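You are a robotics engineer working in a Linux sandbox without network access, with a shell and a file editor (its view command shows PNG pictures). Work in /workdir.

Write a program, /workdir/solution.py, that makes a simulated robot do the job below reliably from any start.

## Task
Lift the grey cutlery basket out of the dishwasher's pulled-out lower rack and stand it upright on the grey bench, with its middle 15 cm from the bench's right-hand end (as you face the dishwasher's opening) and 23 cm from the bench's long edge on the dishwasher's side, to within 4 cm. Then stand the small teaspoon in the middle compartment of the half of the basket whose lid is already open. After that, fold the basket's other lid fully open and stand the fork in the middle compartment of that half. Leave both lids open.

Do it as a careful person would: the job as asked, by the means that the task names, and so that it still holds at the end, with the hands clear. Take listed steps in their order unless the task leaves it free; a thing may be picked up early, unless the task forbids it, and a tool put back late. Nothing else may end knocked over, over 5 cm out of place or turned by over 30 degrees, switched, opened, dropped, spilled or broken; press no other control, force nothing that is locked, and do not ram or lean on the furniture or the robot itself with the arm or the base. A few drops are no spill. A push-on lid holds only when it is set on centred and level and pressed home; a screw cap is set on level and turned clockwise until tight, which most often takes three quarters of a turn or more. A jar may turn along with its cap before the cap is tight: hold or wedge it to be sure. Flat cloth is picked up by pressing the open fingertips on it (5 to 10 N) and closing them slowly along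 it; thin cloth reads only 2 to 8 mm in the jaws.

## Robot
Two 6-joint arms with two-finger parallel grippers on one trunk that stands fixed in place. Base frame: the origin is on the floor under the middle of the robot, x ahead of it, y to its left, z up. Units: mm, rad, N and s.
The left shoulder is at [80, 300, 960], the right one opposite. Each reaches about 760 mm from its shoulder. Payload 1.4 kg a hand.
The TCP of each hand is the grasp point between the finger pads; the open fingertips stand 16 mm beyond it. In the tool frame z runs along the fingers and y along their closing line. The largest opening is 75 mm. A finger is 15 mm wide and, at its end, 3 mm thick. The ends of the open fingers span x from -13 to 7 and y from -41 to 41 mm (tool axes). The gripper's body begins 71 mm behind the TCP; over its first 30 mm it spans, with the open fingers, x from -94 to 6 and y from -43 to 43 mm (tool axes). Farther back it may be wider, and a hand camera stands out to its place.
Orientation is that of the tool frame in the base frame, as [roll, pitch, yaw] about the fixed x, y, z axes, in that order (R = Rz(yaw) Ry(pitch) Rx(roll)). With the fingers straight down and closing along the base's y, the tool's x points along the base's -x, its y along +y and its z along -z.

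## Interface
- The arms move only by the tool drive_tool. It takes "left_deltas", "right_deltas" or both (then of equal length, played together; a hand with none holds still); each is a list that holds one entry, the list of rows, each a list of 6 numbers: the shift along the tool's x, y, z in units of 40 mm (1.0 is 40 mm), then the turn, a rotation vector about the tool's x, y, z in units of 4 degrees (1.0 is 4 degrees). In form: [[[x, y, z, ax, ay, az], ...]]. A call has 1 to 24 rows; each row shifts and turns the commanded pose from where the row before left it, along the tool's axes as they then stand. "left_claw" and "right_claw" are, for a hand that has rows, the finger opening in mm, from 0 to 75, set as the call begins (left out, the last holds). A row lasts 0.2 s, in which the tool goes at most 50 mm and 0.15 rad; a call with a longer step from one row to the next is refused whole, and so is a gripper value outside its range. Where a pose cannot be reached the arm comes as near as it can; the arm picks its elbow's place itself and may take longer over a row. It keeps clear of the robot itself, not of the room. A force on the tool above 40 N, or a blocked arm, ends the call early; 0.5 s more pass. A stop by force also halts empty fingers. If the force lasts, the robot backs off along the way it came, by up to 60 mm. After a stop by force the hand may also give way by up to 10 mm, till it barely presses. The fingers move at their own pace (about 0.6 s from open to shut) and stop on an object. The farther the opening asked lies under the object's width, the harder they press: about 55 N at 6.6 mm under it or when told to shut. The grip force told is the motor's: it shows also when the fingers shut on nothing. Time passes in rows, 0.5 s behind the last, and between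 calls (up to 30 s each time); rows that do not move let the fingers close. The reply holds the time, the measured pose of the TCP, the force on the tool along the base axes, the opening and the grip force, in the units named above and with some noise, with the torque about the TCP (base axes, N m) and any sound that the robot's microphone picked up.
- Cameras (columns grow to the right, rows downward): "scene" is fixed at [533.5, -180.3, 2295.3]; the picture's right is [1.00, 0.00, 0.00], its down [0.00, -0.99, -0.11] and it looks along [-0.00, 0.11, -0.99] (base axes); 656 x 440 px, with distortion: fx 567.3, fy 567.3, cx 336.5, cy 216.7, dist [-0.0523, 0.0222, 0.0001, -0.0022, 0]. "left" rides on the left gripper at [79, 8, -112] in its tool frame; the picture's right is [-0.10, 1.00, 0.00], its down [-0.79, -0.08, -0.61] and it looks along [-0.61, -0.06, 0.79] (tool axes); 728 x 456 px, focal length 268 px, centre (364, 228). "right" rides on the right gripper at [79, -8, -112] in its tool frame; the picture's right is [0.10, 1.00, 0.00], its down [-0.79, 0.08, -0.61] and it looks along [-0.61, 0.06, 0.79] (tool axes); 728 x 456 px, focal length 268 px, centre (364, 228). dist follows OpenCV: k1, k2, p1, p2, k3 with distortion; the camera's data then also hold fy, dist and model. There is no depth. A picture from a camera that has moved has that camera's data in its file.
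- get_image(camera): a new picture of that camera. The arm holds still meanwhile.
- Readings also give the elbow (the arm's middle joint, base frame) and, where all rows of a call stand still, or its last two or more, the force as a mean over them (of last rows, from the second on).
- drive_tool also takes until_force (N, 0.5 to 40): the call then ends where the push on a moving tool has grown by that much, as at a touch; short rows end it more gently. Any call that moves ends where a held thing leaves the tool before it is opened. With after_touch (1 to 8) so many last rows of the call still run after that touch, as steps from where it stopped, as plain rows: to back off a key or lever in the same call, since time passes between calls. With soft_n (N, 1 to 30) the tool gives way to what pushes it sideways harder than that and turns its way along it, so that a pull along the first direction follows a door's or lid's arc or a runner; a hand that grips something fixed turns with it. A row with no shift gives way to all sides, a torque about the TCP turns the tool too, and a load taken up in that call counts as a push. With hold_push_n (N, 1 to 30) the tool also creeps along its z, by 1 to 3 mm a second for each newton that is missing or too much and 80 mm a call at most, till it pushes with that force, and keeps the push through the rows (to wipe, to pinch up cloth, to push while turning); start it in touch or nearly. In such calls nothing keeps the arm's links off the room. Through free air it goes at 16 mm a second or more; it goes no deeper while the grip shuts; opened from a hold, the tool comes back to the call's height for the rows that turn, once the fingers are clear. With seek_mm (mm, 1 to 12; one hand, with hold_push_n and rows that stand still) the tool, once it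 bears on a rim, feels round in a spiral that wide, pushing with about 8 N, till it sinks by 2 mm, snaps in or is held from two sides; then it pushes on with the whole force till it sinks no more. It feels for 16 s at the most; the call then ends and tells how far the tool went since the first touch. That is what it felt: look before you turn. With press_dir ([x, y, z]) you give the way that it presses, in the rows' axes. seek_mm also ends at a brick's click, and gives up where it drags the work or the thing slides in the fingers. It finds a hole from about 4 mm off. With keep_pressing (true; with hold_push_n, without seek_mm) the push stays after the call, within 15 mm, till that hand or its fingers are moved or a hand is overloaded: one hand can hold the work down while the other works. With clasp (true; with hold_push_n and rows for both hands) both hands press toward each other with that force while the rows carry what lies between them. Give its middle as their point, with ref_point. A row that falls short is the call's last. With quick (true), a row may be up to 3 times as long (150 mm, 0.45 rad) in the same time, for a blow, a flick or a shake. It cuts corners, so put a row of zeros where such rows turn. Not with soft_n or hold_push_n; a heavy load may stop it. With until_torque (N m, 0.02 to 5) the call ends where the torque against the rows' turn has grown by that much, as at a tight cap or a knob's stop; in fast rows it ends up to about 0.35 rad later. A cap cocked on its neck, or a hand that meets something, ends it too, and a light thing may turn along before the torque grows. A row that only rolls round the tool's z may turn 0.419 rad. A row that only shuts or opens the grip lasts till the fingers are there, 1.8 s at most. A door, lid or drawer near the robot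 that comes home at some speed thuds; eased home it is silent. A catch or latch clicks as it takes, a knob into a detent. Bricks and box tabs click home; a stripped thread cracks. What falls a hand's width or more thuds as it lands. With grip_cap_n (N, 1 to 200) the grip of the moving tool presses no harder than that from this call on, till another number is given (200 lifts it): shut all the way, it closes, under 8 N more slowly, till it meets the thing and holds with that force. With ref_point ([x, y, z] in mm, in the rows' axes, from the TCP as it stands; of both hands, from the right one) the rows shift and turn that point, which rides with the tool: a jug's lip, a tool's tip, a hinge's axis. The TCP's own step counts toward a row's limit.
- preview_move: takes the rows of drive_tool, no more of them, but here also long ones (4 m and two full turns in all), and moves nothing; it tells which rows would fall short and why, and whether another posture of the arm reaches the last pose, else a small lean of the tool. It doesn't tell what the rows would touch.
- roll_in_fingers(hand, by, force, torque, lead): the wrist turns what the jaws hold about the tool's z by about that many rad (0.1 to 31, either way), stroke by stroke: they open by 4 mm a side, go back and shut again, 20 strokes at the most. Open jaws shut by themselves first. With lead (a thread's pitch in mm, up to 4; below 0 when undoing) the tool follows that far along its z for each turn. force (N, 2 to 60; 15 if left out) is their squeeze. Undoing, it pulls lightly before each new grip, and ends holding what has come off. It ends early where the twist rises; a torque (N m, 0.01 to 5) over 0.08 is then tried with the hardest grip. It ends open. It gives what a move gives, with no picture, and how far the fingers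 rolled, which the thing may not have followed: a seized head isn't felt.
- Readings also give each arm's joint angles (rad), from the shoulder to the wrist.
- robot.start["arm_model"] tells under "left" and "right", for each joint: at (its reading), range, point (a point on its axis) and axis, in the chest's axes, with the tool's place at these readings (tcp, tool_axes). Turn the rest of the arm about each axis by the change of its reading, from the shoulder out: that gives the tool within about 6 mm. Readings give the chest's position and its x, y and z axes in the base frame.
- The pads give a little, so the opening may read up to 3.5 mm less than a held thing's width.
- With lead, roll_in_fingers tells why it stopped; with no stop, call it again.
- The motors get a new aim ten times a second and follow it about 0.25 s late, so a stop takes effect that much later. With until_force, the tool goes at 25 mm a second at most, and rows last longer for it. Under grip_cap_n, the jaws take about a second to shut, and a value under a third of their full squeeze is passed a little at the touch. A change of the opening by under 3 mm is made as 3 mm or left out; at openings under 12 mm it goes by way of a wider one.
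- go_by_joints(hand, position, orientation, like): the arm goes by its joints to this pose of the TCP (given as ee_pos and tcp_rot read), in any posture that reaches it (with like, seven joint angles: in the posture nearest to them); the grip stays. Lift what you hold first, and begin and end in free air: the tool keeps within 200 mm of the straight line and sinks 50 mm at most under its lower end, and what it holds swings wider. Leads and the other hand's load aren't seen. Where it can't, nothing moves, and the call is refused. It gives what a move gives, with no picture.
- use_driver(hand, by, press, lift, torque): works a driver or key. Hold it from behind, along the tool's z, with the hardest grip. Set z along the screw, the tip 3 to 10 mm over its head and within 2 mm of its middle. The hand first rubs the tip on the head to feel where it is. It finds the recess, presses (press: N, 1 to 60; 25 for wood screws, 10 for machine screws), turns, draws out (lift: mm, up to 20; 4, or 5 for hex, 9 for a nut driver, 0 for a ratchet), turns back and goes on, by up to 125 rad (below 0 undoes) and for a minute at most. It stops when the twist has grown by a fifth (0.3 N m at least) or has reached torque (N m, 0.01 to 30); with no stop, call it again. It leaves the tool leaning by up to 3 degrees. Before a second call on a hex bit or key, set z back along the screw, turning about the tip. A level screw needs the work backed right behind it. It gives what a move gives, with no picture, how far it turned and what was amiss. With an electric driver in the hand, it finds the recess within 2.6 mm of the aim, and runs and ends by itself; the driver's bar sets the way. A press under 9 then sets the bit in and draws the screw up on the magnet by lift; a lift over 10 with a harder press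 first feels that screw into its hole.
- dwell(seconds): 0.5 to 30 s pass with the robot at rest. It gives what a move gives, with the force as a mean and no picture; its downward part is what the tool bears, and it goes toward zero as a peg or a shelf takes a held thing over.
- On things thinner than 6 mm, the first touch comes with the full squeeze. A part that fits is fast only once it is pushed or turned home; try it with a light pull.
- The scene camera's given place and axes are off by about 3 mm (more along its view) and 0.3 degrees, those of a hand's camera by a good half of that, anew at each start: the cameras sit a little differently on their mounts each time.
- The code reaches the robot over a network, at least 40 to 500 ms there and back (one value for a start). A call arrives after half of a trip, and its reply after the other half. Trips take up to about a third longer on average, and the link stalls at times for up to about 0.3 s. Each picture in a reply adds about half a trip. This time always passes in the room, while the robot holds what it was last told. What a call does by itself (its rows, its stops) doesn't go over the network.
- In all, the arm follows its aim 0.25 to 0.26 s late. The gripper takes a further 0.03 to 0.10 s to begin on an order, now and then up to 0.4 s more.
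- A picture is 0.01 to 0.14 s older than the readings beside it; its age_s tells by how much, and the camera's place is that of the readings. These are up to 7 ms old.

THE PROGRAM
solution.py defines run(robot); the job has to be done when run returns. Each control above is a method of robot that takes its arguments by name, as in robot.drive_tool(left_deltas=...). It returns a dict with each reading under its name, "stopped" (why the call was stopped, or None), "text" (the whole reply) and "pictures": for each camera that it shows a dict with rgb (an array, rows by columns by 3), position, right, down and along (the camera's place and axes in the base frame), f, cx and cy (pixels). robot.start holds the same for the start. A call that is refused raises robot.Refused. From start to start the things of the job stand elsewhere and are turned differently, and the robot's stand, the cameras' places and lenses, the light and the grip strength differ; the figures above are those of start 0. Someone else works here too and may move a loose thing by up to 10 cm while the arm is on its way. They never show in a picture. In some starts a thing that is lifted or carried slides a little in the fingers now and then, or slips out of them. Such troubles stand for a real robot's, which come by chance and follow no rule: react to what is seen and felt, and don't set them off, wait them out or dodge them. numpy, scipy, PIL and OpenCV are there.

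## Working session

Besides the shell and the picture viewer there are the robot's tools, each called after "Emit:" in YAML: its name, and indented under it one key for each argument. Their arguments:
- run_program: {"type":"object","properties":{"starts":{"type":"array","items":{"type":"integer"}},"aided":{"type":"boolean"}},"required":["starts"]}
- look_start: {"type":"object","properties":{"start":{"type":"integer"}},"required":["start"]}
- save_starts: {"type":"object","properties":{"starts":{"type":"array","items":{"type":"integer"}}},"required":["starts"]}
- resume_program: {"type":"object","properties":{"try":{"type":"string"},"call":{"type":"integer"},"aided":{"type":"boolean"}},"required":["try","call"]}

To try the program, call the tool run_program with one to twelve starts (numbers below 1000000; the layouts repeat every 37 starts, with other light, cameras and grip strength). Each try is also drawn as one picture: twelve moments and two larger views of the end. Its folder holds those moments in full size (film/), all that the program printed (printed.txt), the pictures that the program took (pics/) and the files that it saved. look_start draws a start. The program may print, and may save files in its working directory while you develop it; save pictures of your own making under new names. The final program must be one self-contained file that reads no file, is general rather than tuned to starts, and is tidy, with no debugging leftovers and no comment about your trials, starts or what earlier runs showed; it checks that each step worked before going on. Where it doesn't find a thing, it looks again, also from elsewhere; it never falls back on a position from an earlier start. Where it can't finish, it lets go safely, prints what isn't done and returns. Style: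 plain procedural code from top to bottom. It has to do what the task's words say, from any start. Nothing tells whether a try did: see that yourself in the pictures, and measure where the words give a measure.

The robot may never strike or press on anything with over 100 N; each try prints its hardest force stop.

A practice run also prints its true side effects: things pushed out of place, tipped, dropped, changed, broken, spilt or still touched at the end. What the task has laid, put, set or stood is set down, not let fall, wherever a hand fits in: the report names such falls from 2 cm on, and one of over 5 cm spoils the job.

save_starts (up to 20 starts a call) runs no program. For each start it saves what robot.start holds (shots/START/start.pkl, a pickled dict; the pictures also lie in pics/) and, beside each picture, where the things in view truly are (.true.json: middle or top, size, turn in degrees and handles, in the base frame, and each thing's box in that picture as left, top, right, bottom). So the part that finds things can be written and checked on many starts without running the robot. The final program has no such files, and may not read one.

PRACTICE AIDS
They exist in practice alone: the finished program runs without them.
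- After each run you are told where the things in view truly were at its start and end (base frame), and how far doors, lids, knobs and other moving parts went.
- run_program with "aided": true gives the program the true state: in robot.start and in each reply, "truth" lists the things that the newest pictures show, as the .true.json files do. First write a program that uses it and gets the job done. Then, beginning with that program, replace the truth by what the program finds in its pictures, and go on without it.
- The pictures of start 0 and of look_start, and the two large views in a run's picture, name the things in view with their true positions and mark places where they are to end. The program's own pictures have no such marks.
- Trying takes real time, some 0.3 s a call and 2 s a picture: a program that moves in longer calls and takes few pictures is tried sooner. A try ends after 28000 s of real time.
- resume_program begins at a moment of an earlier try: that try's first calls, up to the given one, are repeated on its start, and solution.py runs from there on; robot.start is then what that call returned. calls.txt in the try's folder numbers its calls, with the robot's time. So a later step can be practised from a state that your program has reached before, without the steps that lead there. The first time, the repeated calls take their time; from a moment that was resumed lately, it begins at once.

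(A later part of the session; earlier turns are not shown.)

```bash
cd /workdir && cat parts/25_cutlery* parts/30_planning*
```

```text
# ---------------------------------------------------------------- finding the cutlery

def outline_of(name):
    """Points all round a piece of cutlery, in its own frame, and their outward normals."""
    shape = CUTLERY[name]
    loop = np.vstack([shape, shape[::-1] * [1, -1, 1], shape[:1]])
    run = np.r_[0, np.cumsum(norm(np.diff(loop, axis=0), axis=1))]
    places = np.arange(0, run[-1], 2.5)
    points, ahead = (np.stack([np.interp(places + more, run, column) for column in loop.T], 1) for more in (0, 0.1))
    return points, unit((ahead - points)[:, [1, 0, 2]] * [-1, 1, 0])


def outline_strength(cam, points, normals, poses, width):
    """For each pose, how well the picture has an edge all along the outline and a calm surface beyond."""
    edge, beside = (project(cam, apply_each(poses, spots)) for spots in (points, points + width * normals))
    inside, outside, beyond = (sample(cam['light'], edge + out * (beside - edge)) for out in (-1, 1, 3))
    shading = outside - beyond
    signs = np.nan_to_num(np.tanh(norm(inside - outside - 0.8 * shading, axis=2)) - np.tanh(norm(shading, axis=2)))
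    headward = points[:, 0] > np.percentile(points[:, 0], 58)
    parts = np.array([np.average(signs, 1, 1e-6 + (1 + 3 * normals[:, 0] ** 2) * (side * points[:, 1] > 0) * end)
                      for side in (1, -1) for end in (headward, ~headward)])
    return parts.mean(0) - 0.7 * parts.std(0)


def fit_outline(cam, points, normals, pose, spread):
    """The pose near a guess at which the outline fits best, and its strength; spread is in the pose's axes."""
    pixel = norm(pose[:3, 3] - cam['pose'][:3, 3]) / cam['lens'][0, 0]
    random, middle, deviation = np.random.default_rng(0), np.zeros(6), np.diag(spread)
    for width in np.geomspace(max(2.6, pixel), np.clip(2 * pixel, 1, max(1.65, pixel)), 9):
        tries = middle + random.normal(size=(400, 6)) @ deviation
        strength = outline_strength(cam, points, normals, pose @ pose_of(tries[:, :3], spin(tries[:, 3:])), width)
        best = tries[np.argsort(0.002 * np.square(tries / spread).sum(1) - strength)[:30]]
        middle, deviation = best.mean(0), np.linalg.cholesky(np.cov(best.T) + np.diag(np.square(spread)) * 1e-4).T
    pose = pose @ pose_of(middle[:3], spin(middle[3:]))
    return pose, outline_strength(cam, points, normals, pose[None], width)[0]


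def track_piece(cam, name, pose, pivot, spread):
    """Like fit_outline, for as much of a piece as is in view; spread is about a pivot in the piece's frame."""
    points, normals = outline_of(name)
    seen = in_view(cam, project(cam, apply(pose, points + 5 * normals))) & in_view(cam, project(cam, apply(pose, points + [6, 0, 0])))
    if seen.sum() < 30:
        return pose, 0
    found, strength = fit_outline(cam, points[seen] - pivot, normals[seen], pose @ pose_of(pivot), spread)
    return found @ pose_of(-pivot), strength


def within_bench(places):
    """How far each place is inside the bench's edges."""
    along, across = np.moveaxis(apply(inv(WORLD['bench']), places)[..., :2], -1, 0)
    return np.min([along, across, BENCH_WIDTH - across], 0)


def bare_bench(cam, places):
    """Whether each place is on the bench top and not hidden from the camera by the robot, the dishwasher or the basket."""
    eye, bare = cam['pose'][:3, 3], within_bench(places) > 2
    inverses, sizes = around_basket(cam['name'], 'bench', *CUTLERY)
    body, size = box(WORLD['basket'], (-90, 90), (-120, 120), (0, 135))
    for inverse, size in zip([*inverses, inv(body)], [*sizes, size]):
        size, start, way = size + 8, apply(inverse, eye), (places[::3, ::3] - eye) @ inverse[:3, :3].T + 1e-6
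        enter, leave = np.sort([(-size - start) / way, (size - start) / way], 0)
        passes = np.maximum(enter.max(-1), 0) > np.minimum(leave.min(-1), 1)
        bare &= np.kron(passes, np.ones((3, 3), bool))[:len(places), :len(places)]
    return bare


def find_cutlery(cam, centre, reach, height_doubt):
    """(merit, name, pose) of what looks like a fork or a teaspoon within reach of a place, the likeliest first."""
    step = 2.0
    span = np.arange(-reach - 120, reach + 120, step)
    places = np.stack([*np.meshgrid(span + centre[0], span + centre[1]), np.full((len(span), len(span)), BENCH_TOP)], -1)
    view = sample(cam['light'], project(cam, places + [0, 0, 7]))
    known = np.isfinite(view).all(2) & bare_bench(cam, places)
    if not known.any():
        return []
    view[~known] = np.median(view[known], 0)
    ground = cv2.medianBlur(np.uint8(np.clip(view * 36, 0, 255)), 25) / 36
    odd = np.float32(np.tanh(norm(view - ground, axis=2) / 0.8) * known)
    allowed = known & (norm(places[..., :2] - centre[:2], axis=2) < reach) & (within_bench(places) > 20)
    finds = []
    for name in CUTLERY:
        matches, tried = [], []
        for yaw in np.arange(0, 360, 4) * DEG:
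            body = np.zeros((115, 115), np.uint8)
            cv2.fillPoly(body, [np.int32(((outline_of(name)[0] @ turn(2, yaw).T)[:, :2] / step + 57) * 16)], 1, shift=4)
            ring = cv2.dilate(body, np.ones((11, 11))) - cv2.dilate(body, np.ones((3, 3)))
            score = cv2.filter2D(odd, -1, np.float32(body / body.sum() - 1.5 * ring / ring.sum())) * allowed
            matches.append((score.max(), places.reshape(-1, 3)[score.argmax()], yaw))
        for score, place, yaw in sorted(matches, key=lambda match: -match[0]):
            if len(tried) < 4 and score > 0.1 and all(norm(place - p) > 40 or np.cos(yaw - y) < 0.9 for p, y in tried):
                tried.append((place, yaw))
                pose, strength = fit_outline(cam, *outline_of(name), upright(place, yaw), [7, 3, height_doubt, 1e-3, 1e-3, 0.05])
                finds.append((strength * (1.15 if name == 'fork' else 1), name, pose))
    distinct = []
    for find in sorted(finds, key=lambda find: -find[0]):
        if all((np.abs(apply(inv(pose), find[2][:3, 3])[:2]) > [90, 20]).any() for _, _, pose in distinct):
            distinct.append(find)
    return distinct
# ---------------------------------------------------------------- keeping clear of things

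def box(pose, xs, ys, zs):
    spans = np.array([xs, ys, zs], float)
    return pose @ pose_of(spans.mean(1)), np.ptp(spans, axis=1) / 2


def obstacles(hand, skip=(), **supposed):
    """Boxes round all that this hand's arm must not meet, but for the named things, in the room as known or as supposed."""
    world, base = {**WORLD, **supposed}, np.eye(4)
    things = {'robot': [box(base, (-80, 162), (-432, 432), (793, 856)), box(base, (-40, 40), (-40, 40), (856, 2000))]
              + [box(base, (12, 108), (y - 48, y + 48), (856, 925)) for y in (-300, 300)]}
    for beside in set(SIDE) - {hand}:
        tool, shoulder, elbow, wrist = links(beside, read_joints(beside) + ARM[beside]['offset'])[:4]
        things['arm', beside] = [box(tool, (-100, 100), (-62, 62), (-240, 16))]
        for a, b in ((shoulder, elbow), (elbow, wrist)):
            along = turn(2, heading(b - a)) @ turn(1, np.arccos(unit(b - a)[2]))
            things['arm', beside].append(box(pose_of(a, along), (-60, 60), (-45, 45), (-45, norm(b - a) + 45)))
    if 'bench' in world:
        washer = world['washer']
        things['bench'] = [box(world['bench'], (0, 1700), (0, BENCH_WIDTH), (-100, 0))]
        things['washer'] = [box(washer, (-300, 300), (-500, 138), (BENCH_TOP, 790)), box(washer, (-275, 275), (-500, 110), (790, 835)),
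                            box(washer, (-305, 305), (-1100, -478), (0, 1650)), box(washer, (-95, 95), (-15, 12), (950, 1032))]
        things['rack'] = [box(washer, (-260, 260), (-500, 8), (835, 980))]
    if 'basket' in world:
        basket = world['basket']
        things['basket'] = [box(basket, (-3, 3), (-113, 113), (0, 120)), box(basket, (-13, 13), (-113, 113), (120, 131))]
        things['bar'] = [box(basket, (-10, 10), (-45, 45), (205, 219))]
        for half in (1, -1):
            things['basket'] += [box(basket, (half * 76, half * 81), (-113, 113), (0, 128)),
                                 box(basket, (-81, 81), (half * 28, half * 113), (0, 90)),
                                 box(basket, (-81, 81), (half * 108, half * 113), (90, 128)),
                                 box(basket, (-10, 10), (half * 100, half * 113), (128, 207))]
            things['bar'].append(box(basket, (-10, 10), (half * 45, half * 100), (196, 216)))
            lid = hinge(basket, half, world['lids'][half])
            things['basket'] += [box(lid, (0, LID_WIDTH), (-99, 99), (-3, 3)), box(lid, (LID_WIDTH, TAB_END), (-20, 20), (-3, 3))]
    for name, pose in world['lying'].items():
        things[name] = [box(pose, CUTLERY[name][[0, -1], 0], (-14, 14), (0, CUTLERY[name][:, 2].max()))]
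    for name, half in world['standing'].items():
        things[name] = [box(world['basket'], (half * 10, half * 110), (-60, 60), (90, np.ptp(CUTLERY[name][:, 0])))]
    boxes = [one for name, group in things.items() if name not in skip for one in group]
    return inv(np.array([pose for pose, _ in boxes])), np.array([size for _, size in boxes])


def around_basket(hand, *more):
    return obstacles(hand, skip=('basket', 'bar', *more))


def hand_balls(claw):
    """Balls (x, y, z, radius) in the tool frame that stand for the hand; those of the fingertips come first."""
    fin = [(5, 14), (-8, 14), (5, 5), (-15, 5), (5, -5), (-25, -5), (5, -15), (-35, -15), (5, -25), (-20, -25), (-46, -25),
           (5, -35), (-57, -35), (5, -45), (-30, -45), (-72, -45), (4, -55), (-20, -55), (-45, -55), (-70, -55), (-91, -55)]
    balls = [(x, side * (claw / 2 + 2 + face * 0.3 * (14 - z)), z, 2) for x, z in fin for side in (1, -1) for face in (0, 1)]
    balls += [(x, y, -73, 12) for x in (-6, -32, -58, -84) for y in (-34, -11, 11, 34)]
    balls += [(-44, 0, z, 31) for z in (-105, -135, -165)]
    return np.array(balls + [(x, 0, -112, 12) for x in (0, 20, 40, 60)] + [(87, 0, -114, 22)], float)


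def balls_of(name):
    """Balls round the basket's foot and rim or along a piece's edge, in its own frame."""
    if name in CUTLERY:
        return np.array([(*point, 1.5) for point in outline_of(name)[0][::3]])
    ring = [(x, y) for x in (-76, 76) for y in (-108, -54, 0, 54, 108)] + [(x, y) for x in (-25, 25) for y in (-108, 108)]
    return np.array([(x, y, z, 5) for x, y in ring for z in (5, 70, 123)], float)


def carried(name, grip):
    """A thing's balls as seen from the tool that grips it so."""
    balls = balls_of(name)
    return np.c_[apply(inv(grip), balls[:, :3]), balls[:, 3]]


def arm_balls(hand, q, claw, load):
    """Centres and radii of balls round the hand, its load and the arm, for joint angles of shape (n, 6)."""
    tool, shoulder, elbow, wrist, knuckle, motor = links(hand, q)
    local = np.vstack([hand_balls(claw), load])
    centres = apply_each(tool, local[:, :3])
    limbs = [(knuckle + 70 * motor, 38), (wrist + 50 * motor, 35), (wrist, 42), (elbow, 55), ((shoulder + elbow) / 2, 40)]
    limbs += [(elbow + part * (wrist - elbow), 38) for part in (0.2, 0.4, 0.6, 0.8)]
    return np.concatenate([centres, np.stack([c for c, _ in limbs], 1)], 1), np.r_[local[:, 3], [r for _, r in limbs]]


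def box_distance(boxes, points):
    """Signed distance from each point to the nearest box."""
    flat, nearest = points.reshape(-1, 3).T.astype(np.float32), np.inf
    for inverse, size in zip(*map(np.float32, boxes)):
        over = np.abs(inverse[:3, :3] @ flat + inverse[:3, 3:]) - size[:, None]
        nearest = np.minimum(nearest, np.sqrt(np.square(np.maximum(over, 0)).sum(0)) + np.minimum(over.max(0), 0))
    return nearest.reshape(points.shape[:-1])


def room_to_stand(name, poses):
    """The room round a thing in each of these poses on the bench, toward other things and toward the bench's edges."""
    balls = balls_of(name)
    points = apply_each(poses, balls[:, :3])
    gaps = box_distance(obstacles(None, skip=('bench', name, 'bar' if name == 'basket' else name)), points) - balls[:, 3]
    return np.minimum(gaps, within_bench(points)).min(1)


def clearance(hand, q, boxes, claw, load=NO_LOAD, tips=True):
    """The room that the arm has at each set of joint angles, toward the boxes and toward its own links."""
    centres, radii = arm_balls(hand, q + ARM[hand]['offset'], claw, load)
    gaps = (box_distance(boxes, centres) - radii)[:, 0 if tips else 16:].min(1)
    shoulder, elbow, wrist = links(hand, q + ARM[hand]['offset'])[1:4]
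    outlying = np.r_[0, len(hand_balls(claw)) - 1 + np.arange(len(load) + 1)]
    for a, b in ((shoulder - [0, 0, 60], elbow), (elbow, wrist)):
        offset, limb = centres[:, outlying] - a[:, None], (b - a)[:, None]
        part = np.clip((offset * limb).sum(2) / np.square(limb).sum(2), 0, 1)[..., None]
        gaps = np.minimum(gaps, (norm(offset - part * limb, axis=2) - radii[outlying] - 35).min(1))
    outward = np.sum((links(hand, q)[4] - shoulder) * turn(2, SIDE[hand] * q[:, 0])[:, :, 0], 1)
    return np.minimum(gaps, outward - 10)


def joint_room(q):
    """How far the nearest joint is from its limit, or the elbow from being straight."""
    return np.nan_to_num(np.minimum(np.minimum(q - JOINT_LOW, JOINT_HIGH - q).min(-1), q[..., 2] - 0.42), nan=-1)


def ease(hand, poses, boxes, claw, load=NO_LOAD, tips=True):
    """A mark in mm for each of n ways through k tool poses, shape (n, k, 4, 4); above zero it can be done."""
    q = joints_to_reach(hand, poses)
    marks = 200 * (joint_room(q).min(1) - 1.5 * DEG)
    able = marks > 0
    if able.any():
        gaps = clearance(hand, q[able].reshape(-1, 6), boxes, claw, load, tips)
        marks[able] = np.minimum(marks[able], gaps.reshape(able.sum(), -1).min(1))
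    return marks


def joint_way(start, end, step):
    """Joint angles from start to end, the end included, so close that the tool moves by about step between them."""
    count = int(np.abs(end - start) @ [400, 350, 300, 200, 150, 60] / step) + 1
    return np.linspace(start, end, count + 1)[1:]


def route(hand, start, goal):
    """Sets of joint angles that lead to the goal through free air, or None."""
    boxes, claw, load = obstacles(hand), ARM[hand]['claw'], ARM[hand]['load']
    ends = np.array([start, goal])
    end_gaps = clearance(hand, ends, boxes, claw, load)

    def free(a, b):
        q = joint_way(a, b, 25)
        needed = np.minimum(30, (end_gaps - 3 + 50 * norm(q[:, None] - ends, axis=2)).min(1))
        return all((clearance(hand, q[k::4], boxes, claw, load) > needed[k::4]).all() for k in range(min(4, len(q))))

    def straightened(way):
        if len(way) < 3:
            return way[1:]
        skip = next(k for k in range(len(way) - 1, 0, -1) if k == 1 or free(way[0], way[k]))
        return [way[skip]] + straightened(way[skip:])

    if free(start, goal):
        return [goal]
    random, trees = np.random.default_rng(len(ARM[hand]['trail'])), ([[start]], [[goal]])
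    for k in range(800):
        own, opposite = trees[k % 2], trees[1 - k % 2]
        way = own[-1 if random.random() < 0.5 else random.integers(len(own))]
        vias = np.clip(way[-1] + random.normal(size=(16, 6)) * random.uniform(0.05, 0.35), JOINT_LOW + 3 * DEG, JOINT_HIGH - 3 * DEG)
        worth = np.minimum(clearance(hand, vias, boxes, claw, load), 70) - 30 * norm(vias - opposite[0][0], axis=1)
        via = vias[np.argmax(worth - 1000 * (joint_room(vias) < 0))]
        if free(way[-1], via):
            own.append(way + [via])
            for onward in (opposite[0], min(opposite, key=lambda other_way: norm(other_way[-1] - via))):
                if free(via, onward[-1]):
                    return straightened((own[-1] + onward[::-1])[::1 - 2 * (k % 2)])
    return None
```

```bash
cd /workdir && cat parts/40_motion* parts/45_looking*
```

```text
# ---------------------------------------------------------------- moving

def read_pose(hand):
    return pose_of(NOW[hand + '_ee_pos'], Rotation.from_euler('xyz', NOW[hand + '_tcp_rot']).as_matrix())


def read_joints(hand):
    q = joints_for(hand, read_pose(hand))
    return q if np.isfinite(q).all() else np.delete(NOW[hand + '_joint angles'], 2)


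def true_tool(hand, q):
    return tool_at(hand, q + ARM[hand]['offset'])


def joints_to_reach(hand, poses):
    return joints_for(hand, poses) - ARM[hand]['offset']


def tool_now(hand):
    return true_tool(hand, read_joints(hand))


def tool_aimed(hand):
    return true_tool(hand, ARM[hand]['aim'])


def rest_where_it_is(hand):
    ARM[hand].update(sent=read_pose(hand), aim=read_joints(hand), bias=np.zeros(6), lean=np.zeros(6))


def drive(hand, way, claw=None, **options):
    """Plays sets of joint angles as rows, with allowances for sag and friction."""
    arm = ARM[hand]
    if claw is not None:
        arm['claw'], options[hand + '_claw'] = claw, float(claw)
    rows = []
    for q in way:
        arm['lean'] = np.where(np.abs(q - arm['aim']) > 0.001, np.sign(q - arm['aim']), arm['lean'])
        command = np.clip(q + arm['bias'] + FRICTION * arm['lean'], JOINT_LOW + 0.002, JOINT_HIGH - 0.002)
        for pose in between(arm['sent'], tool_at(hand, command), 45, 0.14):
            move = inv(arm['sent']) @ pose
            rows.append(np.r_[move[:3, 3] / 40, spin_vector(move[:3, :3]) / (4 * DEG)].tolist())
            arm['sent'] = pose
        arm['aim'] = q
    for first in range(0, len(rows), 24):
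        NOW.update(WORLD['robot'].drive_tool(**{hand + '_deltas': [rows[first:first + 24]]}, **options))
        if NOW['stopped']:
            rest_where_it_is(hand)
            arm['trail'] += list(way[:norm(way - arm['aim'], axis=1).argmin()])
            raise Setback('the %s arm was stopped: %s' % (hand, NOW['stopped']))
    arm['trail'] += list(way)


def settle(hand, within):
    """Leads the soft arm on till its readings are at the aim."""
    arm = ARM[hand]
    for _ in range(4):
        miss = inv(tool_aimed(hand)) @ tool_now(hand)
        if max(norm(miss[:3, 3]), 100 * norm(spin_vector(miss[:3, :3]))) < within:
            return
        error = arm['aim'] - read_joints(hand)
        arm['lean'] = np.where(np.abs(error) > 0.0015, np.sign(error), arm['lean'])
        arm['bias'] = np.clip(arm['bias'] + 0.9 * error, -0.1, 0.1)
        drive(hand, [arm['aim']])


def glide(hand, poses, step=25.0, within=2.0, claw=None):
    """Moves the tool in straight lines through the poses."""
    stops = [tool_aimed(hand)] + list(np.reshape(poses, (-1, 4, 4)))
    way = joints_to_reach(hand, np.concatenate([between(a, b, step) for a, b in zip(stops, stops[1:])]))
    if not np.isfinite(way).all() or (way < JOINT_LOW - 0.03).any() or (way > JOINT_HIGH + 0.03).any():
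        raise Setback('the %s arm cannot follow the line' % hand)
    drive(hand, way, claw)
    if within:
        settle(hand, within)


def travel(hand, goal, within=3.0, claw=None):
    """Goes through free air to a tool pose or to a set of joint angles."""
    goal = goal if np.ndim(goal) == 1 else joints_to_reach(hand, goal)
    vias = route(hand, ARM[hand]['aim'], goal) if np.isfinite(goal).all() else None
    if vias is None:
        raise Setback('the %s arm finds no free way' % hand)
    stops = [ARM[hand]['aim']] + vias
    if not ARM[hand]['holds']:
        ARM[hand]['trail'] = stops[:1]
    drive(hand, np.concatenate([joint_way(a, b, 55) for a, b in zip(stops, stops[1:])]), claw)
    if within:
        settle(hand, within)


def set_claw(hand, claw, **options):
    drive(hand, [ARM[hand]['aim']] * 3, claw, **options)
    return NOW[hand + '_opening']


def park(hand):
    if np.abs(ARM[hand]['aim'] - PARKED).max() > 0.02:
        travel(hand, PARKED, within=None)
        ARM[hand]['trail'] = []


def lag(hand):
    """How far the tool stays above its aim."""
    return tool_now(hand)[2, 3] - tool_aimed(hand)[2, 3]


def sink_to_touch(hand, most):
    """Lowers the hand till it no longer follows its aim."""
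    for _ in range(int(most / 4)):
        before = lag(hand)
        glide(hand, shifted(tool_aimed(hand), [0, 0, -4]), within=None)
        if lag(hand) > min(max(5, before + 2.6), 12):
            return
    raise Setback('the %s hand meets nothing below it' % hand)


def check_grip(hand, name):
    least, most = (8, 18) if name == 'basket' else (3, 16)
    if not least < NOW[hand + '_opening'] < most:
        raise Setback('the %s hand does not hold the %s: it is %.1f mm open' % (hand, name, NOW[hand + '_opening']))


def note_hold(hand, name, grip):
    """Notes what the hand holds, and how: grip is the tool's pose in the thing's frame."""
    ARM[hand].update(holds=name, grip=grip, load=carried(name, grip))


def take_hold(hand, name, grip):
    set_claw(hand, 0)
    check_grip(hand, name)
    note_hold(hand, name, grip)
    ARM[hand].update(approach=ARM[hand]['trail'], trail=[ARM[hand]['aim']])


def let_go(hand, claw):
    ARM[hand].update(holds=None, load=NO_LOAD, trail=[])
    set_claw(hand, claw)


def held_pose(hand):
    return tool_now(hand) @ inv(ARM[hand]['grip'])


def retrace(hand, keep):
    """Takes the arm back along its trail, of which so many places are kept."""
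    trail = ARM[hand]['trail']
    if keep < len(trail):
        drive(hand, trail[keep - 1:][::-1])
        ARM[hand]['trail'] = trail[:keep]


def come_free(hand):
    """Puts back what the hand still holds, and draws the hand back till it has room."""
    arm, stopped = ARM[hand], NOW.get('stopped')
    if arm['holds'] and set_claw(hand, 0) > 2.5:
        heights = tool_at(hand, np.array(arm['trail']))[:, 2, 3]
        retrace(hand, np.argmax(heights >= min(heights[0] + 35, heights.max())) + 1)
        sink_to_touch(hand, 90)
        let_go(hand, 45)
        arm['trail'] = arm['approach']
    arm.update(holds=None, load=NO_LOAD)
    if arm['trail']:
        trail = np.array(arm['trail'] + [arm['aim']])
        gaps = clearance(hand, trail, obstacles(hand), max(arm['claw'], 28))
        if gaps[-1] < 10 and arm['claw'] < 28:
            set_claw(hand, 28)
        away = norm(tool_at(hand, trail)[:, :3, 3] - read_pose(hand)[:3, 3], axis=1) >= 30 * bool(stopped)
        roomy = np.flatnonzero(away & (gaps > 12))
        retrace(hand, roomy[-1] + 1 if len(roomy) else gaps.argmax() + 1)
    arm['trail'] = []


def other(hand):
    return 'left' if hand == 'right' else 'right'
# ---------------------------------------------------------------- looking

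def calibrate(hand):
    """Fits the offsets of the arm's joints to all that its camera has seen of the room's edges."""
    arm = ARM[hand]
    q, seen, weight = (np.array(column) for column in zip(*arm['sightings']))

    def misfit(offset):
        twist = spin_vector(seen @ tool_at(hand, q + offset)[:, :3, :3].transpose(0, 2, 1))
        stray = tool_at(hand, AT_WORK + offset)[:3, 3] - tool_at(hand, AT_WORK)[:3, 3]
        return np.r_[(weight @ twist[..., None]).ravel(), offset / OFFSET_SPREAD, stray / 6]
    arm['offset'] = least_squares(misfit, arm['offset'], loss='soft_l1', f_scale=1.5).x


def look(hand):
    """A picture from the hand's camera; it also improves the arm's calibration, unless the arm is loaded."""
    arm = ARM[hand]
    cam = camera_of(WORLD['robot'].get_image(camera=hand), hand)
    read = cam['pose'] @ inv(arm['mount'])
    q = joints_for(hand, read)
    hide_hand(cam, read, NOW[hand + '_opening'])
    cam['pose'] = true_tool(hand, q) @ arm['mount']
    if not len(arm['load']):
        twist, doubt = camera_twist(cam, room_yaws())
        weight = inv(np.linalg.cholesky(doubt + np.eye(3) * (0.25 * DEG) ** 2))
        arm['sightings'].append((q, spin(twist) @ true_tool(hand, q)[:3, :3], weight))
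        calibrate(hand)
    cam['pose'] = true_tool(hand, q) @ arm['mount']
    return cam


def room_yaws():
    return [heading(WORLD[name][:, 0]) for name in ('washer', 'bench')]


def look_from(hand, eye, points, near):
    """Takes a picture of the points from about the given place, in a posture not far from the near one."""
    mount, random, count = ARM[hand]['mount'], np.random.default_rng(len(ARM[hand]['sightings'])), 6000
    eyes = eye + random.normal(size=(count, 3)) * random.uniform(10, 90, (count, 1))
    way = unit(points.mean(0) - eyes)
    rot = pointing(heading(way.T), -np.arcsin(way[:, 2]), random.uniform(-np.pi, np.pi, count)) @ turn(1, random.uniform(0.1, 0.4, count))
    poses = pose_of(eyes - rot @ mount[:3, 3], rot)
    x, y, z = np.moveaxis((points - eyes[:, None]) @ rot @ mount[:3, :3], -1, 0)
    outside = np.maximum(np.maximum(np.abs(x / z) - 1.1, np.abs(y / z + 0.47) - 0.3), 0).max(1)
    q = joints_to_reach(hand, poses)
    cost = norm(eyes - eye, axis=1) / 50 + norm(q - near, axis=1) + 20 * outside + 100 * (joint_room(q) < 4 * DEG)
    likely = np.argsort(cost)[:500]
    room = ease(hand, poses[likely, None], obstacles(hand), ARM[hand]['claw'], ARM[hand]['load'])
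    if room.max() < 15:
        raise Setback('the %s arm finds no place to look from' % hand)
    travel(hand, poses[likely[np.argmin(cost[likely] + np.maximum(35 - room, 0) / 6 + 100 * (room < 15))]], within=None)
    return look(hand)


def scene_picture():
    cam = camera_of(WORLD['robot'].get_image(camera='scene'), 'scene')
    cam['pose'] = WORLD.setdefault('scene camera', cam['pose'])
    return cam


def look_from_above():
    """A picture from the scene camera, with both arms out of the way."""
    for hand in SIDE:
        park(hand)
    return scene_picture()


def survey():
    """Finds the dishwasher, the bench and the basket, and squares the scene camera with them."""
    for _ in range(3):
        cam = look_from_above()
        for squared in (False, True):
            found = find_dishwasher(cam)
            bench = find_bench(cam, found[0]) if found else None
            if bench is None:
                break
            WORLD.update(washer=found[0], basket=found[1], bench=bench)
            if squared:
                return
            cam['pose'][:3, :3] = spin(camera_twist(cam, room_yaws())[0]) @ cam['pose'][:3, :3]
    raise Setback('the dishwasher, the basket or the bench is not in sight')


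def find_basket():
    """Finds the basket from above, in the rack or on the bench."""
    for _ in range(3):
        cam = look_from_above()
        bars = [(abs(length - 226), middle, yaw) for foot in (BENCH_TOP, RACK_FLOOR)
                for middle, yaw, length in teal_bars(cam, foot + BAR_MIDDLE)]
        for misfit, middle, yaw in sorted(bars, key=lambda bar: bar[0]):
            across = yaw + np.pi / 2 * np.sign(turn(2, yaw)[:, 1] @ WORLD['basket'][:3, 0])
            basket = fit_basket(cam, upright(middle - [0, 0, BAR_MIDDLE], across), [10, 10, 1, 0.01, 0.01, 0.1])
            if misfit < 25 and basket is not None:
                WORLD['basket'] = upright(basket[:3, 3], heading(basket[:, 0]))
                return
    raise Setback('the basket is not to be seen standing anywhere')


def note_basket(cam):
    """Takes the basket's pose and its lids' angles from a hand's picture; tells whether it showed them."""
    found = fit_basket(cam, WORLD['basket'], [14, 14, 10, 0.004, 0.004, 0.02])
    if found is not None:
        WORLD['basket'] = found
        for half in (1, -1):
            angle, fit = lid_angle(cam, found, half)
            if fit > 0.33:
                WORLD['lids'][half] = angle
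    return found is not None


def measure_basket(hand, half, near):
    """Measures the basket and its lids with the hand's camera, from the side of one half."""
    corners = [(x, y, z) for x, z in ((0, 215), (half * 75, 128)) for y in (-115, 115)]
    for eye in np.array([(200, 0, 300), (240, 50, 260), (180, -50, 370)]) * [half, 1, 1]:
        if note_basket(look_from(hand, apply(WORLD['basket'], eye), apply(WORLD['basket'], corners), near)):
            return
        find_basket()
    raise Setback('the %s hand does not see the basket' % hand)


def find_piece(name):
    """Looks for the piece on the bench, first from above, then from nearby with a hand's camera; tells whether it is there."""
    finds = find_cutlery(look_from_above(), np.array([330, 0]), 520, 0.1)
    places = [pose[:3, 3] for merit, kind, pose in sorted(finds, key=lambda find: -find[0] - 0.2 * (find[1] == name)) if merit > 0.12]
    places = places[:3] + list(apply(WORLD['bench'], [(x, y, 0) for y in (450, 620, 80) for x in (130, 350)]))
    for place in places:
        hand = 'left' if place[1] > -60 else 'right'
        park(other(hand))
        square = place + np.array([(-90, 0, 0), (90, 0, 0), (0, -90, 0), (0, 90, 0)])
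        try:
            cam = look_from(hand, place + [0, 0, 300], square, AT_WORK)
        except Setback:
            continue
        seen = {kind: pose for merit, kind, pose in find_cutlery(cam, place, 200, 6)[::-1] if merit > 0.26}
        WORLD['lying'].update({kind: pose for kind, pose in seen.items() if kind not in WORLD['standing']})
        print('find', name, place, {kind: pose[:2, 3] for kind, pose in seen.items()})  #D
        if name in seen:
            return True
    return False
```

```bash
cd /workdir && cat parts/50_basket* parts/55_lids*
```

```text
# ---------------------------------------------------------------- the basket

def basket_goal():
    return apply(WORLD['bench'], [150, 230, 0])


def basket_at_goal(within):
    return WORLD['basket'][2, 3] < BENCH_TOP + 40 and norm((WORLD['basket'][:3, 3] - basket_goal())[:2]) < within


def bar_grips():
    """Tool poses in the basket's frame that pinch the bar from above and below, coming over the shut lid."""
    skew, roll = combinations(np.arange(-60, 61, 5) * DEG, [np.pi / 2, -np.pi / 2])
    grips = backed(pose_of([0, 0, BAR_MIDDLE], pointing(np.pi + skew, 0, roll)), 7)
    balls = hand_balls(45)[16:]
    gaps = box_distance(obstacles(None, skip=('bar',)), apply_each(WORLD['basket'] @ grips, balls[:, :3])) - balls[:, 3]
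    return grips[gaps.min(1) > 3]


def leaning(stands, lean):
    return stands @ pose_of([0, 0, 0], turn(1, -lean))


def hold_marks(stands, grips, leans=LEANS):
    """Marks for holding the basket where it stands, by stand, hand, grip and how far it leans away from the hand."""
    poses = (leaning(stands[:, None, None], leans) @ grips[:, None]).reshape(-1, 4, 4)
    ways = np.stack([backed(poses, 45), poses, shifted(poses, [0, 0, 170])], 1)
    marks = np.stack([ease(hand, ways, around_basket(hand), 45).reshape(len(stands), len(grips), -1) for hand in SIDE], 1)
    return np.minimum(marks, 30) - 6 * np.abs(grips[:, None, 1, 2]) - 60 * leans


def stands_at_goal():
    """For each way the basket may face, its roomiest pose at the goal, and that room."""
    yaws = heading(WORLD['washer'][:, 0]) + np.arange(0, 360, 10) * DEG
    yaw, dx, dy = combinations(yaws, np.arange(-30, 31, 4), np.arange(-30, 31, 4))
    stands = upright(basket_goal() + np.c_[dx, dy, 0 * dx], yaw)
    room = np.minimum(room_to_stand('basket', stands), 1.2 * (36 - np.hypot(dx, dy))).reshape(len(yaws), -1)
    return stands.reshape(len(yaws), -1, 4, 4)[range(len(yaws)), room.argmax(1)], room.max(1)


def prospects(stand):
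    """A mark for how well the rest of the job can be done with the basket standing so."""
    real = dict(WORLD)
    WORLD.update(basket=stand, standing={})
    marks = [plan_lid(1)[0]]
    marks += [max(pick_marks(hand, name, pose[None], middle_grips()).max() for hand in SIDE) for name, pose in WORLD['lying'].items()]
    WORLD['lids'] = {1: LID_OPEN, -1: LID_OPEN}
    marks += [2.5 * max(plan_standing(hand, name, end_grips(name)[0], 2000)[0] for hand in SIDE) for name in CUTLERY]
    WORLD.update(real)
    return min(marks)


def level_way(hand, start, stand, grip, count=400):
    """Tool poses that carry the basket level from the start to above the stand on the roomiest of many bows, or None."""
    end = shifted(stand @ grip, [0, 0, start[2, 3] - BENCH_TOP - BAR_MIDDLE])
    random, straight = np.random.default_rng(0), between(start, end, 30, 0.1)
    swell = np.sin(np.linspace(0, np.pi, len(straight) + 1)[1:])[:, None]
    bows = random.normal(size=(count, 1, 4)) * [70, 70, 30, 0.4] * np.linspace(0, 1.5, count)[:, None, None] * swell
    ways = pose_of(straight[:, :3, 3] + bows[..., :3], turn(2, bows[..., 3]) @ straight[:, :3, :3])
    marks = ease(hand, ways[:, ::-2], around_basket(hand), 14, carried('basket', shifted(grip, [0, 0, SAG])))
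    return ways[np.argmax(np.minimum(marks, 35) - np.linspace(0, 8, count))] if marks.max() > 4 else None


def plan_carry():
    """The hand, grip and stand for the next carry: to the goal, or to a place from which the basket can be brought there."""
    grips = bar_grips()
    stands, room = stands_at_goal()
    here, there = hold_marks(WORLD['basket'][None], grips, LEANS[:1]), hold_marks(stands, grips)
    direct = np.minimum(here, there).max((1, 2, 3))
    worth = np.minimum(room, np.where(direct > 0, direct + 10, there.max((1, 2, 3)) / 3))
    judged = []
    while worth.argmax() not in judged and worth.max() > 0:
        judged.append(worth.argmax())
        worth[judged[-1]] = min(worth.max(), max(prospects(stands[judged[-1]]), 0.1))
    best = worth.argmax()
    print('stand', stands[best][:3, 3], heading(stands[best][:, 0]) / DEG, 'worth', worth[best], room[best], direct[best], len(judged))  #D
    stands, marks = stands[[best]], np.minimum(here, there[[best]])
    if direct[best] <= 0:
        x, y, yaw = combinations(np.arange(100, 520, 40), np.arange(130, 620, 40), np.arange(0, 360, 20) * DEG)
        stands = WORLD['bench'] @ upright(np.c_[x, y, 0 * x], yaw)
        stands = stands[room_to_stand('basket', stands) > 20]
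        midway = hold_marks(stands, grips)
        onward = np.minimum(midway[..., :1], there[best] + 10).max((1, 2, 3), keepdims=True)
        marks = np.minimum(np.minimum(here, midway), onward)
    for place in zip(*np.unravel_index(np.argsort(-marks, axis=None)[:12], marks.shape)):
        hand, grip, stand = list(SIDE)[place[1]], grips[place[2]], leaning(stands[place[0]], LEANS[place[3]])
        lifted = shifted(WORLD['basket'] @ grip, [0, 0, LIFT])
        if worth[best] > 0 and marks[place] > 0 and level_way(hand, lifted, stand, grip) is not None:
            print('carry', hand, grip[:3, 2] * 57, grip[2, 1], LEANS[place[3]] / DEG, stand[:3, 3], heading(stand[:, 0]) / DEG, marks[place])  #D
            return hand, grip, stand
    raise Setback('there is no way to bring the basket to its place')


def take_basket(hand, grip):
    """Grips the basket by its handle and lifts it."""
    measure_basket(hand, 1, joints_to_reach(hand, WORLD['basket'] @ grip))
    if WORLD['lids'][1] > LID_OPEN / 2:
        raise Setback('a lid stands in the way of the handle')
    viewpoint = WORLD['basket'] @ grip @ pose_of([55, 0, -80])
    if ease(hand, viewpoint[None, None], obstacles(hand), 75)[0] > 15:
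        travel(hand, viewpoint, claw=75)
        if not note_basket(look(hand)):
            raise Setback('the basket is not where it was')
    travel(hand, backed(WORLD['basket'] @ grip, 45), claw=45)
    glide(hand, backed(WORLD['basket'] @ grip, 25), within=1.5)
    glide(hand, WORLD['basket'] @ grip, step=10, within=1.5)
    take_hold(hand, 'basket', grip)
    glide(hand, shifted(tool_aimed(hand), [0, 0, LIFT]), step=12, within=None)
    show(hand, 'lifted')  #D
    check_grip(hand, 'basket')


def sight_held_basket(hand):
    """Sees from above where the basket hangs, and notes that as the hand's grip on it."""
    check_grip(hand, 'basket')
    held = held_pose(hand)
    seen = fit_basket(scene_picture(), held, [15, 15, 2, 0.01, 0.01, 0.1])
    if seen is not None:
        miss = (seen - held)[:3] @ [0, 0, BAR_MIDDLE, 1] * [1, 1, 0]
        print('held miss', miss, (heading(seen[:, 0]) - heading(held[:, 0])) / DEG)  #D
        twist = turn(2, heading(seen[:, 0]) - heading(held[:, 0]))
        note_hold(hand, 'basket', inv(pose_of(held[:3, 3] + miss, twist @ held[:3, :3])) @ tool_now(hand))


def set_basket_down(hand, stand):
    """Carries the basket to the stand, lowers it there and draws the hand back."""
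    way = level_way(hand, tool_aimed(hand), stand, ARM[hand]['grip'])
    if way is None:
        raise Setback('there is no room to carry the basket')
    glide(hand, way, step=20, within=None)
    for height in (205, 190, 130, 75, 30):
        sag = lag(hand)
        glide(hand, shifted(stand @ ARM[hand]['grip'], [0, 0, height - sag]), step=15, within=None)
        show(hand, 'foot miss %s' % (held_pose(hand) - stand)[:3, 3])  #D
        if lag(hand) > max(sag, 0) + 12:
            raise Setback('the basket meets something on its way down')
        if height in (205, 130):
            sight_held_basket(hand)
    sink_to_touch(hand, 100)
    show(hand, 'touch')  #D
    if held_pose(hand)[2, 3] > BENCH_TOP + 35:
        raise Setback('the basket rests on something other than the bench')
    WORLD['basket'] = upright(stand[:3, 3], heading(stand[:, 0]))
    glide(hand, shifted(tool_aimed(hand), (WORLD['basket'] - stand)[:3] @ [81, 0, BAR_MIDDLE, 1]), step=4, within=None)
    show(hand, 'righted')  #D
    let_go(hand, 36)
    show(hand, 'let go')  #D
    glide(hand, backed(tool_aimed(hand), 45), step=12, within=None)


def move_basket():
    """Sees to it that the basket stands at its goal."""
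    for _ in range(4):
        find_basket()
        print('basket off by', (WORLD['basket'][:3, 3] - basket_goal()))  #D
        if basket_at_goal(32):
            return
        hand, grip, stand = plan_carry()
        take_basket(hand, grip)
        set_basket_down(hand, stand)
    raise Setback('the basket does not stand at its place')
# ---------------------------------------------------------------- the lids

def plan_lid(half, count=3000):
    """The mark, hand and tool poses of the best way for shut fingers to come under the lid's tab and sweep it open."""
    random, basket, start = np.random.default_rng(0), WORLD['basket'], WORLD['lids'][half]
    skew, pitch, roll = random.uniform([-1.2, 0, -np.pi], [1.2, 0.6, np.pi], (count, 3)).T
    rot = basket[:3, :3] @ pointing(np.pi * (half > 0) + skew, pitch, roll)
    tips = [apply(hinge(basket, half, start), [[TAB_END + 22, 0, -26], [TAB_END - 5, 0, -24], [TAB_END - 5, 0, 8]])]
    tips += [apply(hinge(basket, half, angle), [[LID_WIDTH + 1, 0, 0]]) for angle in np.linspace(min(start + 0.3, LID_OPEN), LID_OPEN, 6)]
    tips += [apply(hinge(basket, half, LID_OPEN), [[TAB_END, 0, -45]])]
    ways = pose_of(np.vstack(tips) - (rot @ FINGERTIP)[:, None], rot[:, None])
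    options = []
    for hand in SIDE:
        marks = ease(hand, ways[:, [0, 1, 5, -2, -1]], around_basket(hand), 0)
        able = np.flatnonzero(marks > 0)
        if len(able):
            close = obstacles(hand, lids={1: LID_OPEN, -1: LID_OPEN})
            marks[able] = np.minimum(marks[able], 4 * ease(hand, ways[able][:, [1, 3, 5, -2]], close, 0, tips=False))
        choice = np.argmax(np.minimum(marks, 30) - 30 * pitch - 8 * np.maximum(np.cos(roll), 0) - 15 * np.abs(skew) - 100 * (marks < 5))
        options.append((marks[choice] - 15 * abs(skew[choice]), hand, ways[choice]))
    return max(options, key=lambda option: option[0])


def open_lid(half):
    """Sees to it that the lid of the half stands fully open."""
    for _ in range(3):
        mark, hand, way = plan_lid(half)
        park(other(hand))
        measure_basket(hand, half, joints_to_reach(hand, way[-1]))
        print('lids', np.array(list(WORLD['lids'].values())) / DEG)  #D
        if WORLD['lids'][half] > LID_OPEN - 7 * DEG:
            return
        mark, sweeper, way = plan_lid(half)
        print('lid plan', mark, sweeper, (inv(WORLD['basket']) @ way[0])[:3, 2] * 57)  #D
        if mark < -10:
            raise Setback('the lid is out of reach')
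        if sweeper == hand:
            set_claw(hand, 0)
            travel(hand, way[0], within=1.5)
            glide(hand, way[1], step=8, within=1.5)
            glide(hand, way[2:-1], step=6, within=None)
            show(hand, 'swept')  #D
            WORLD['lids'][half] = LID_OPEN
            glide(hand, way[-1], step=12, within=None)
    raise Setback('the lid is not fully open')
```

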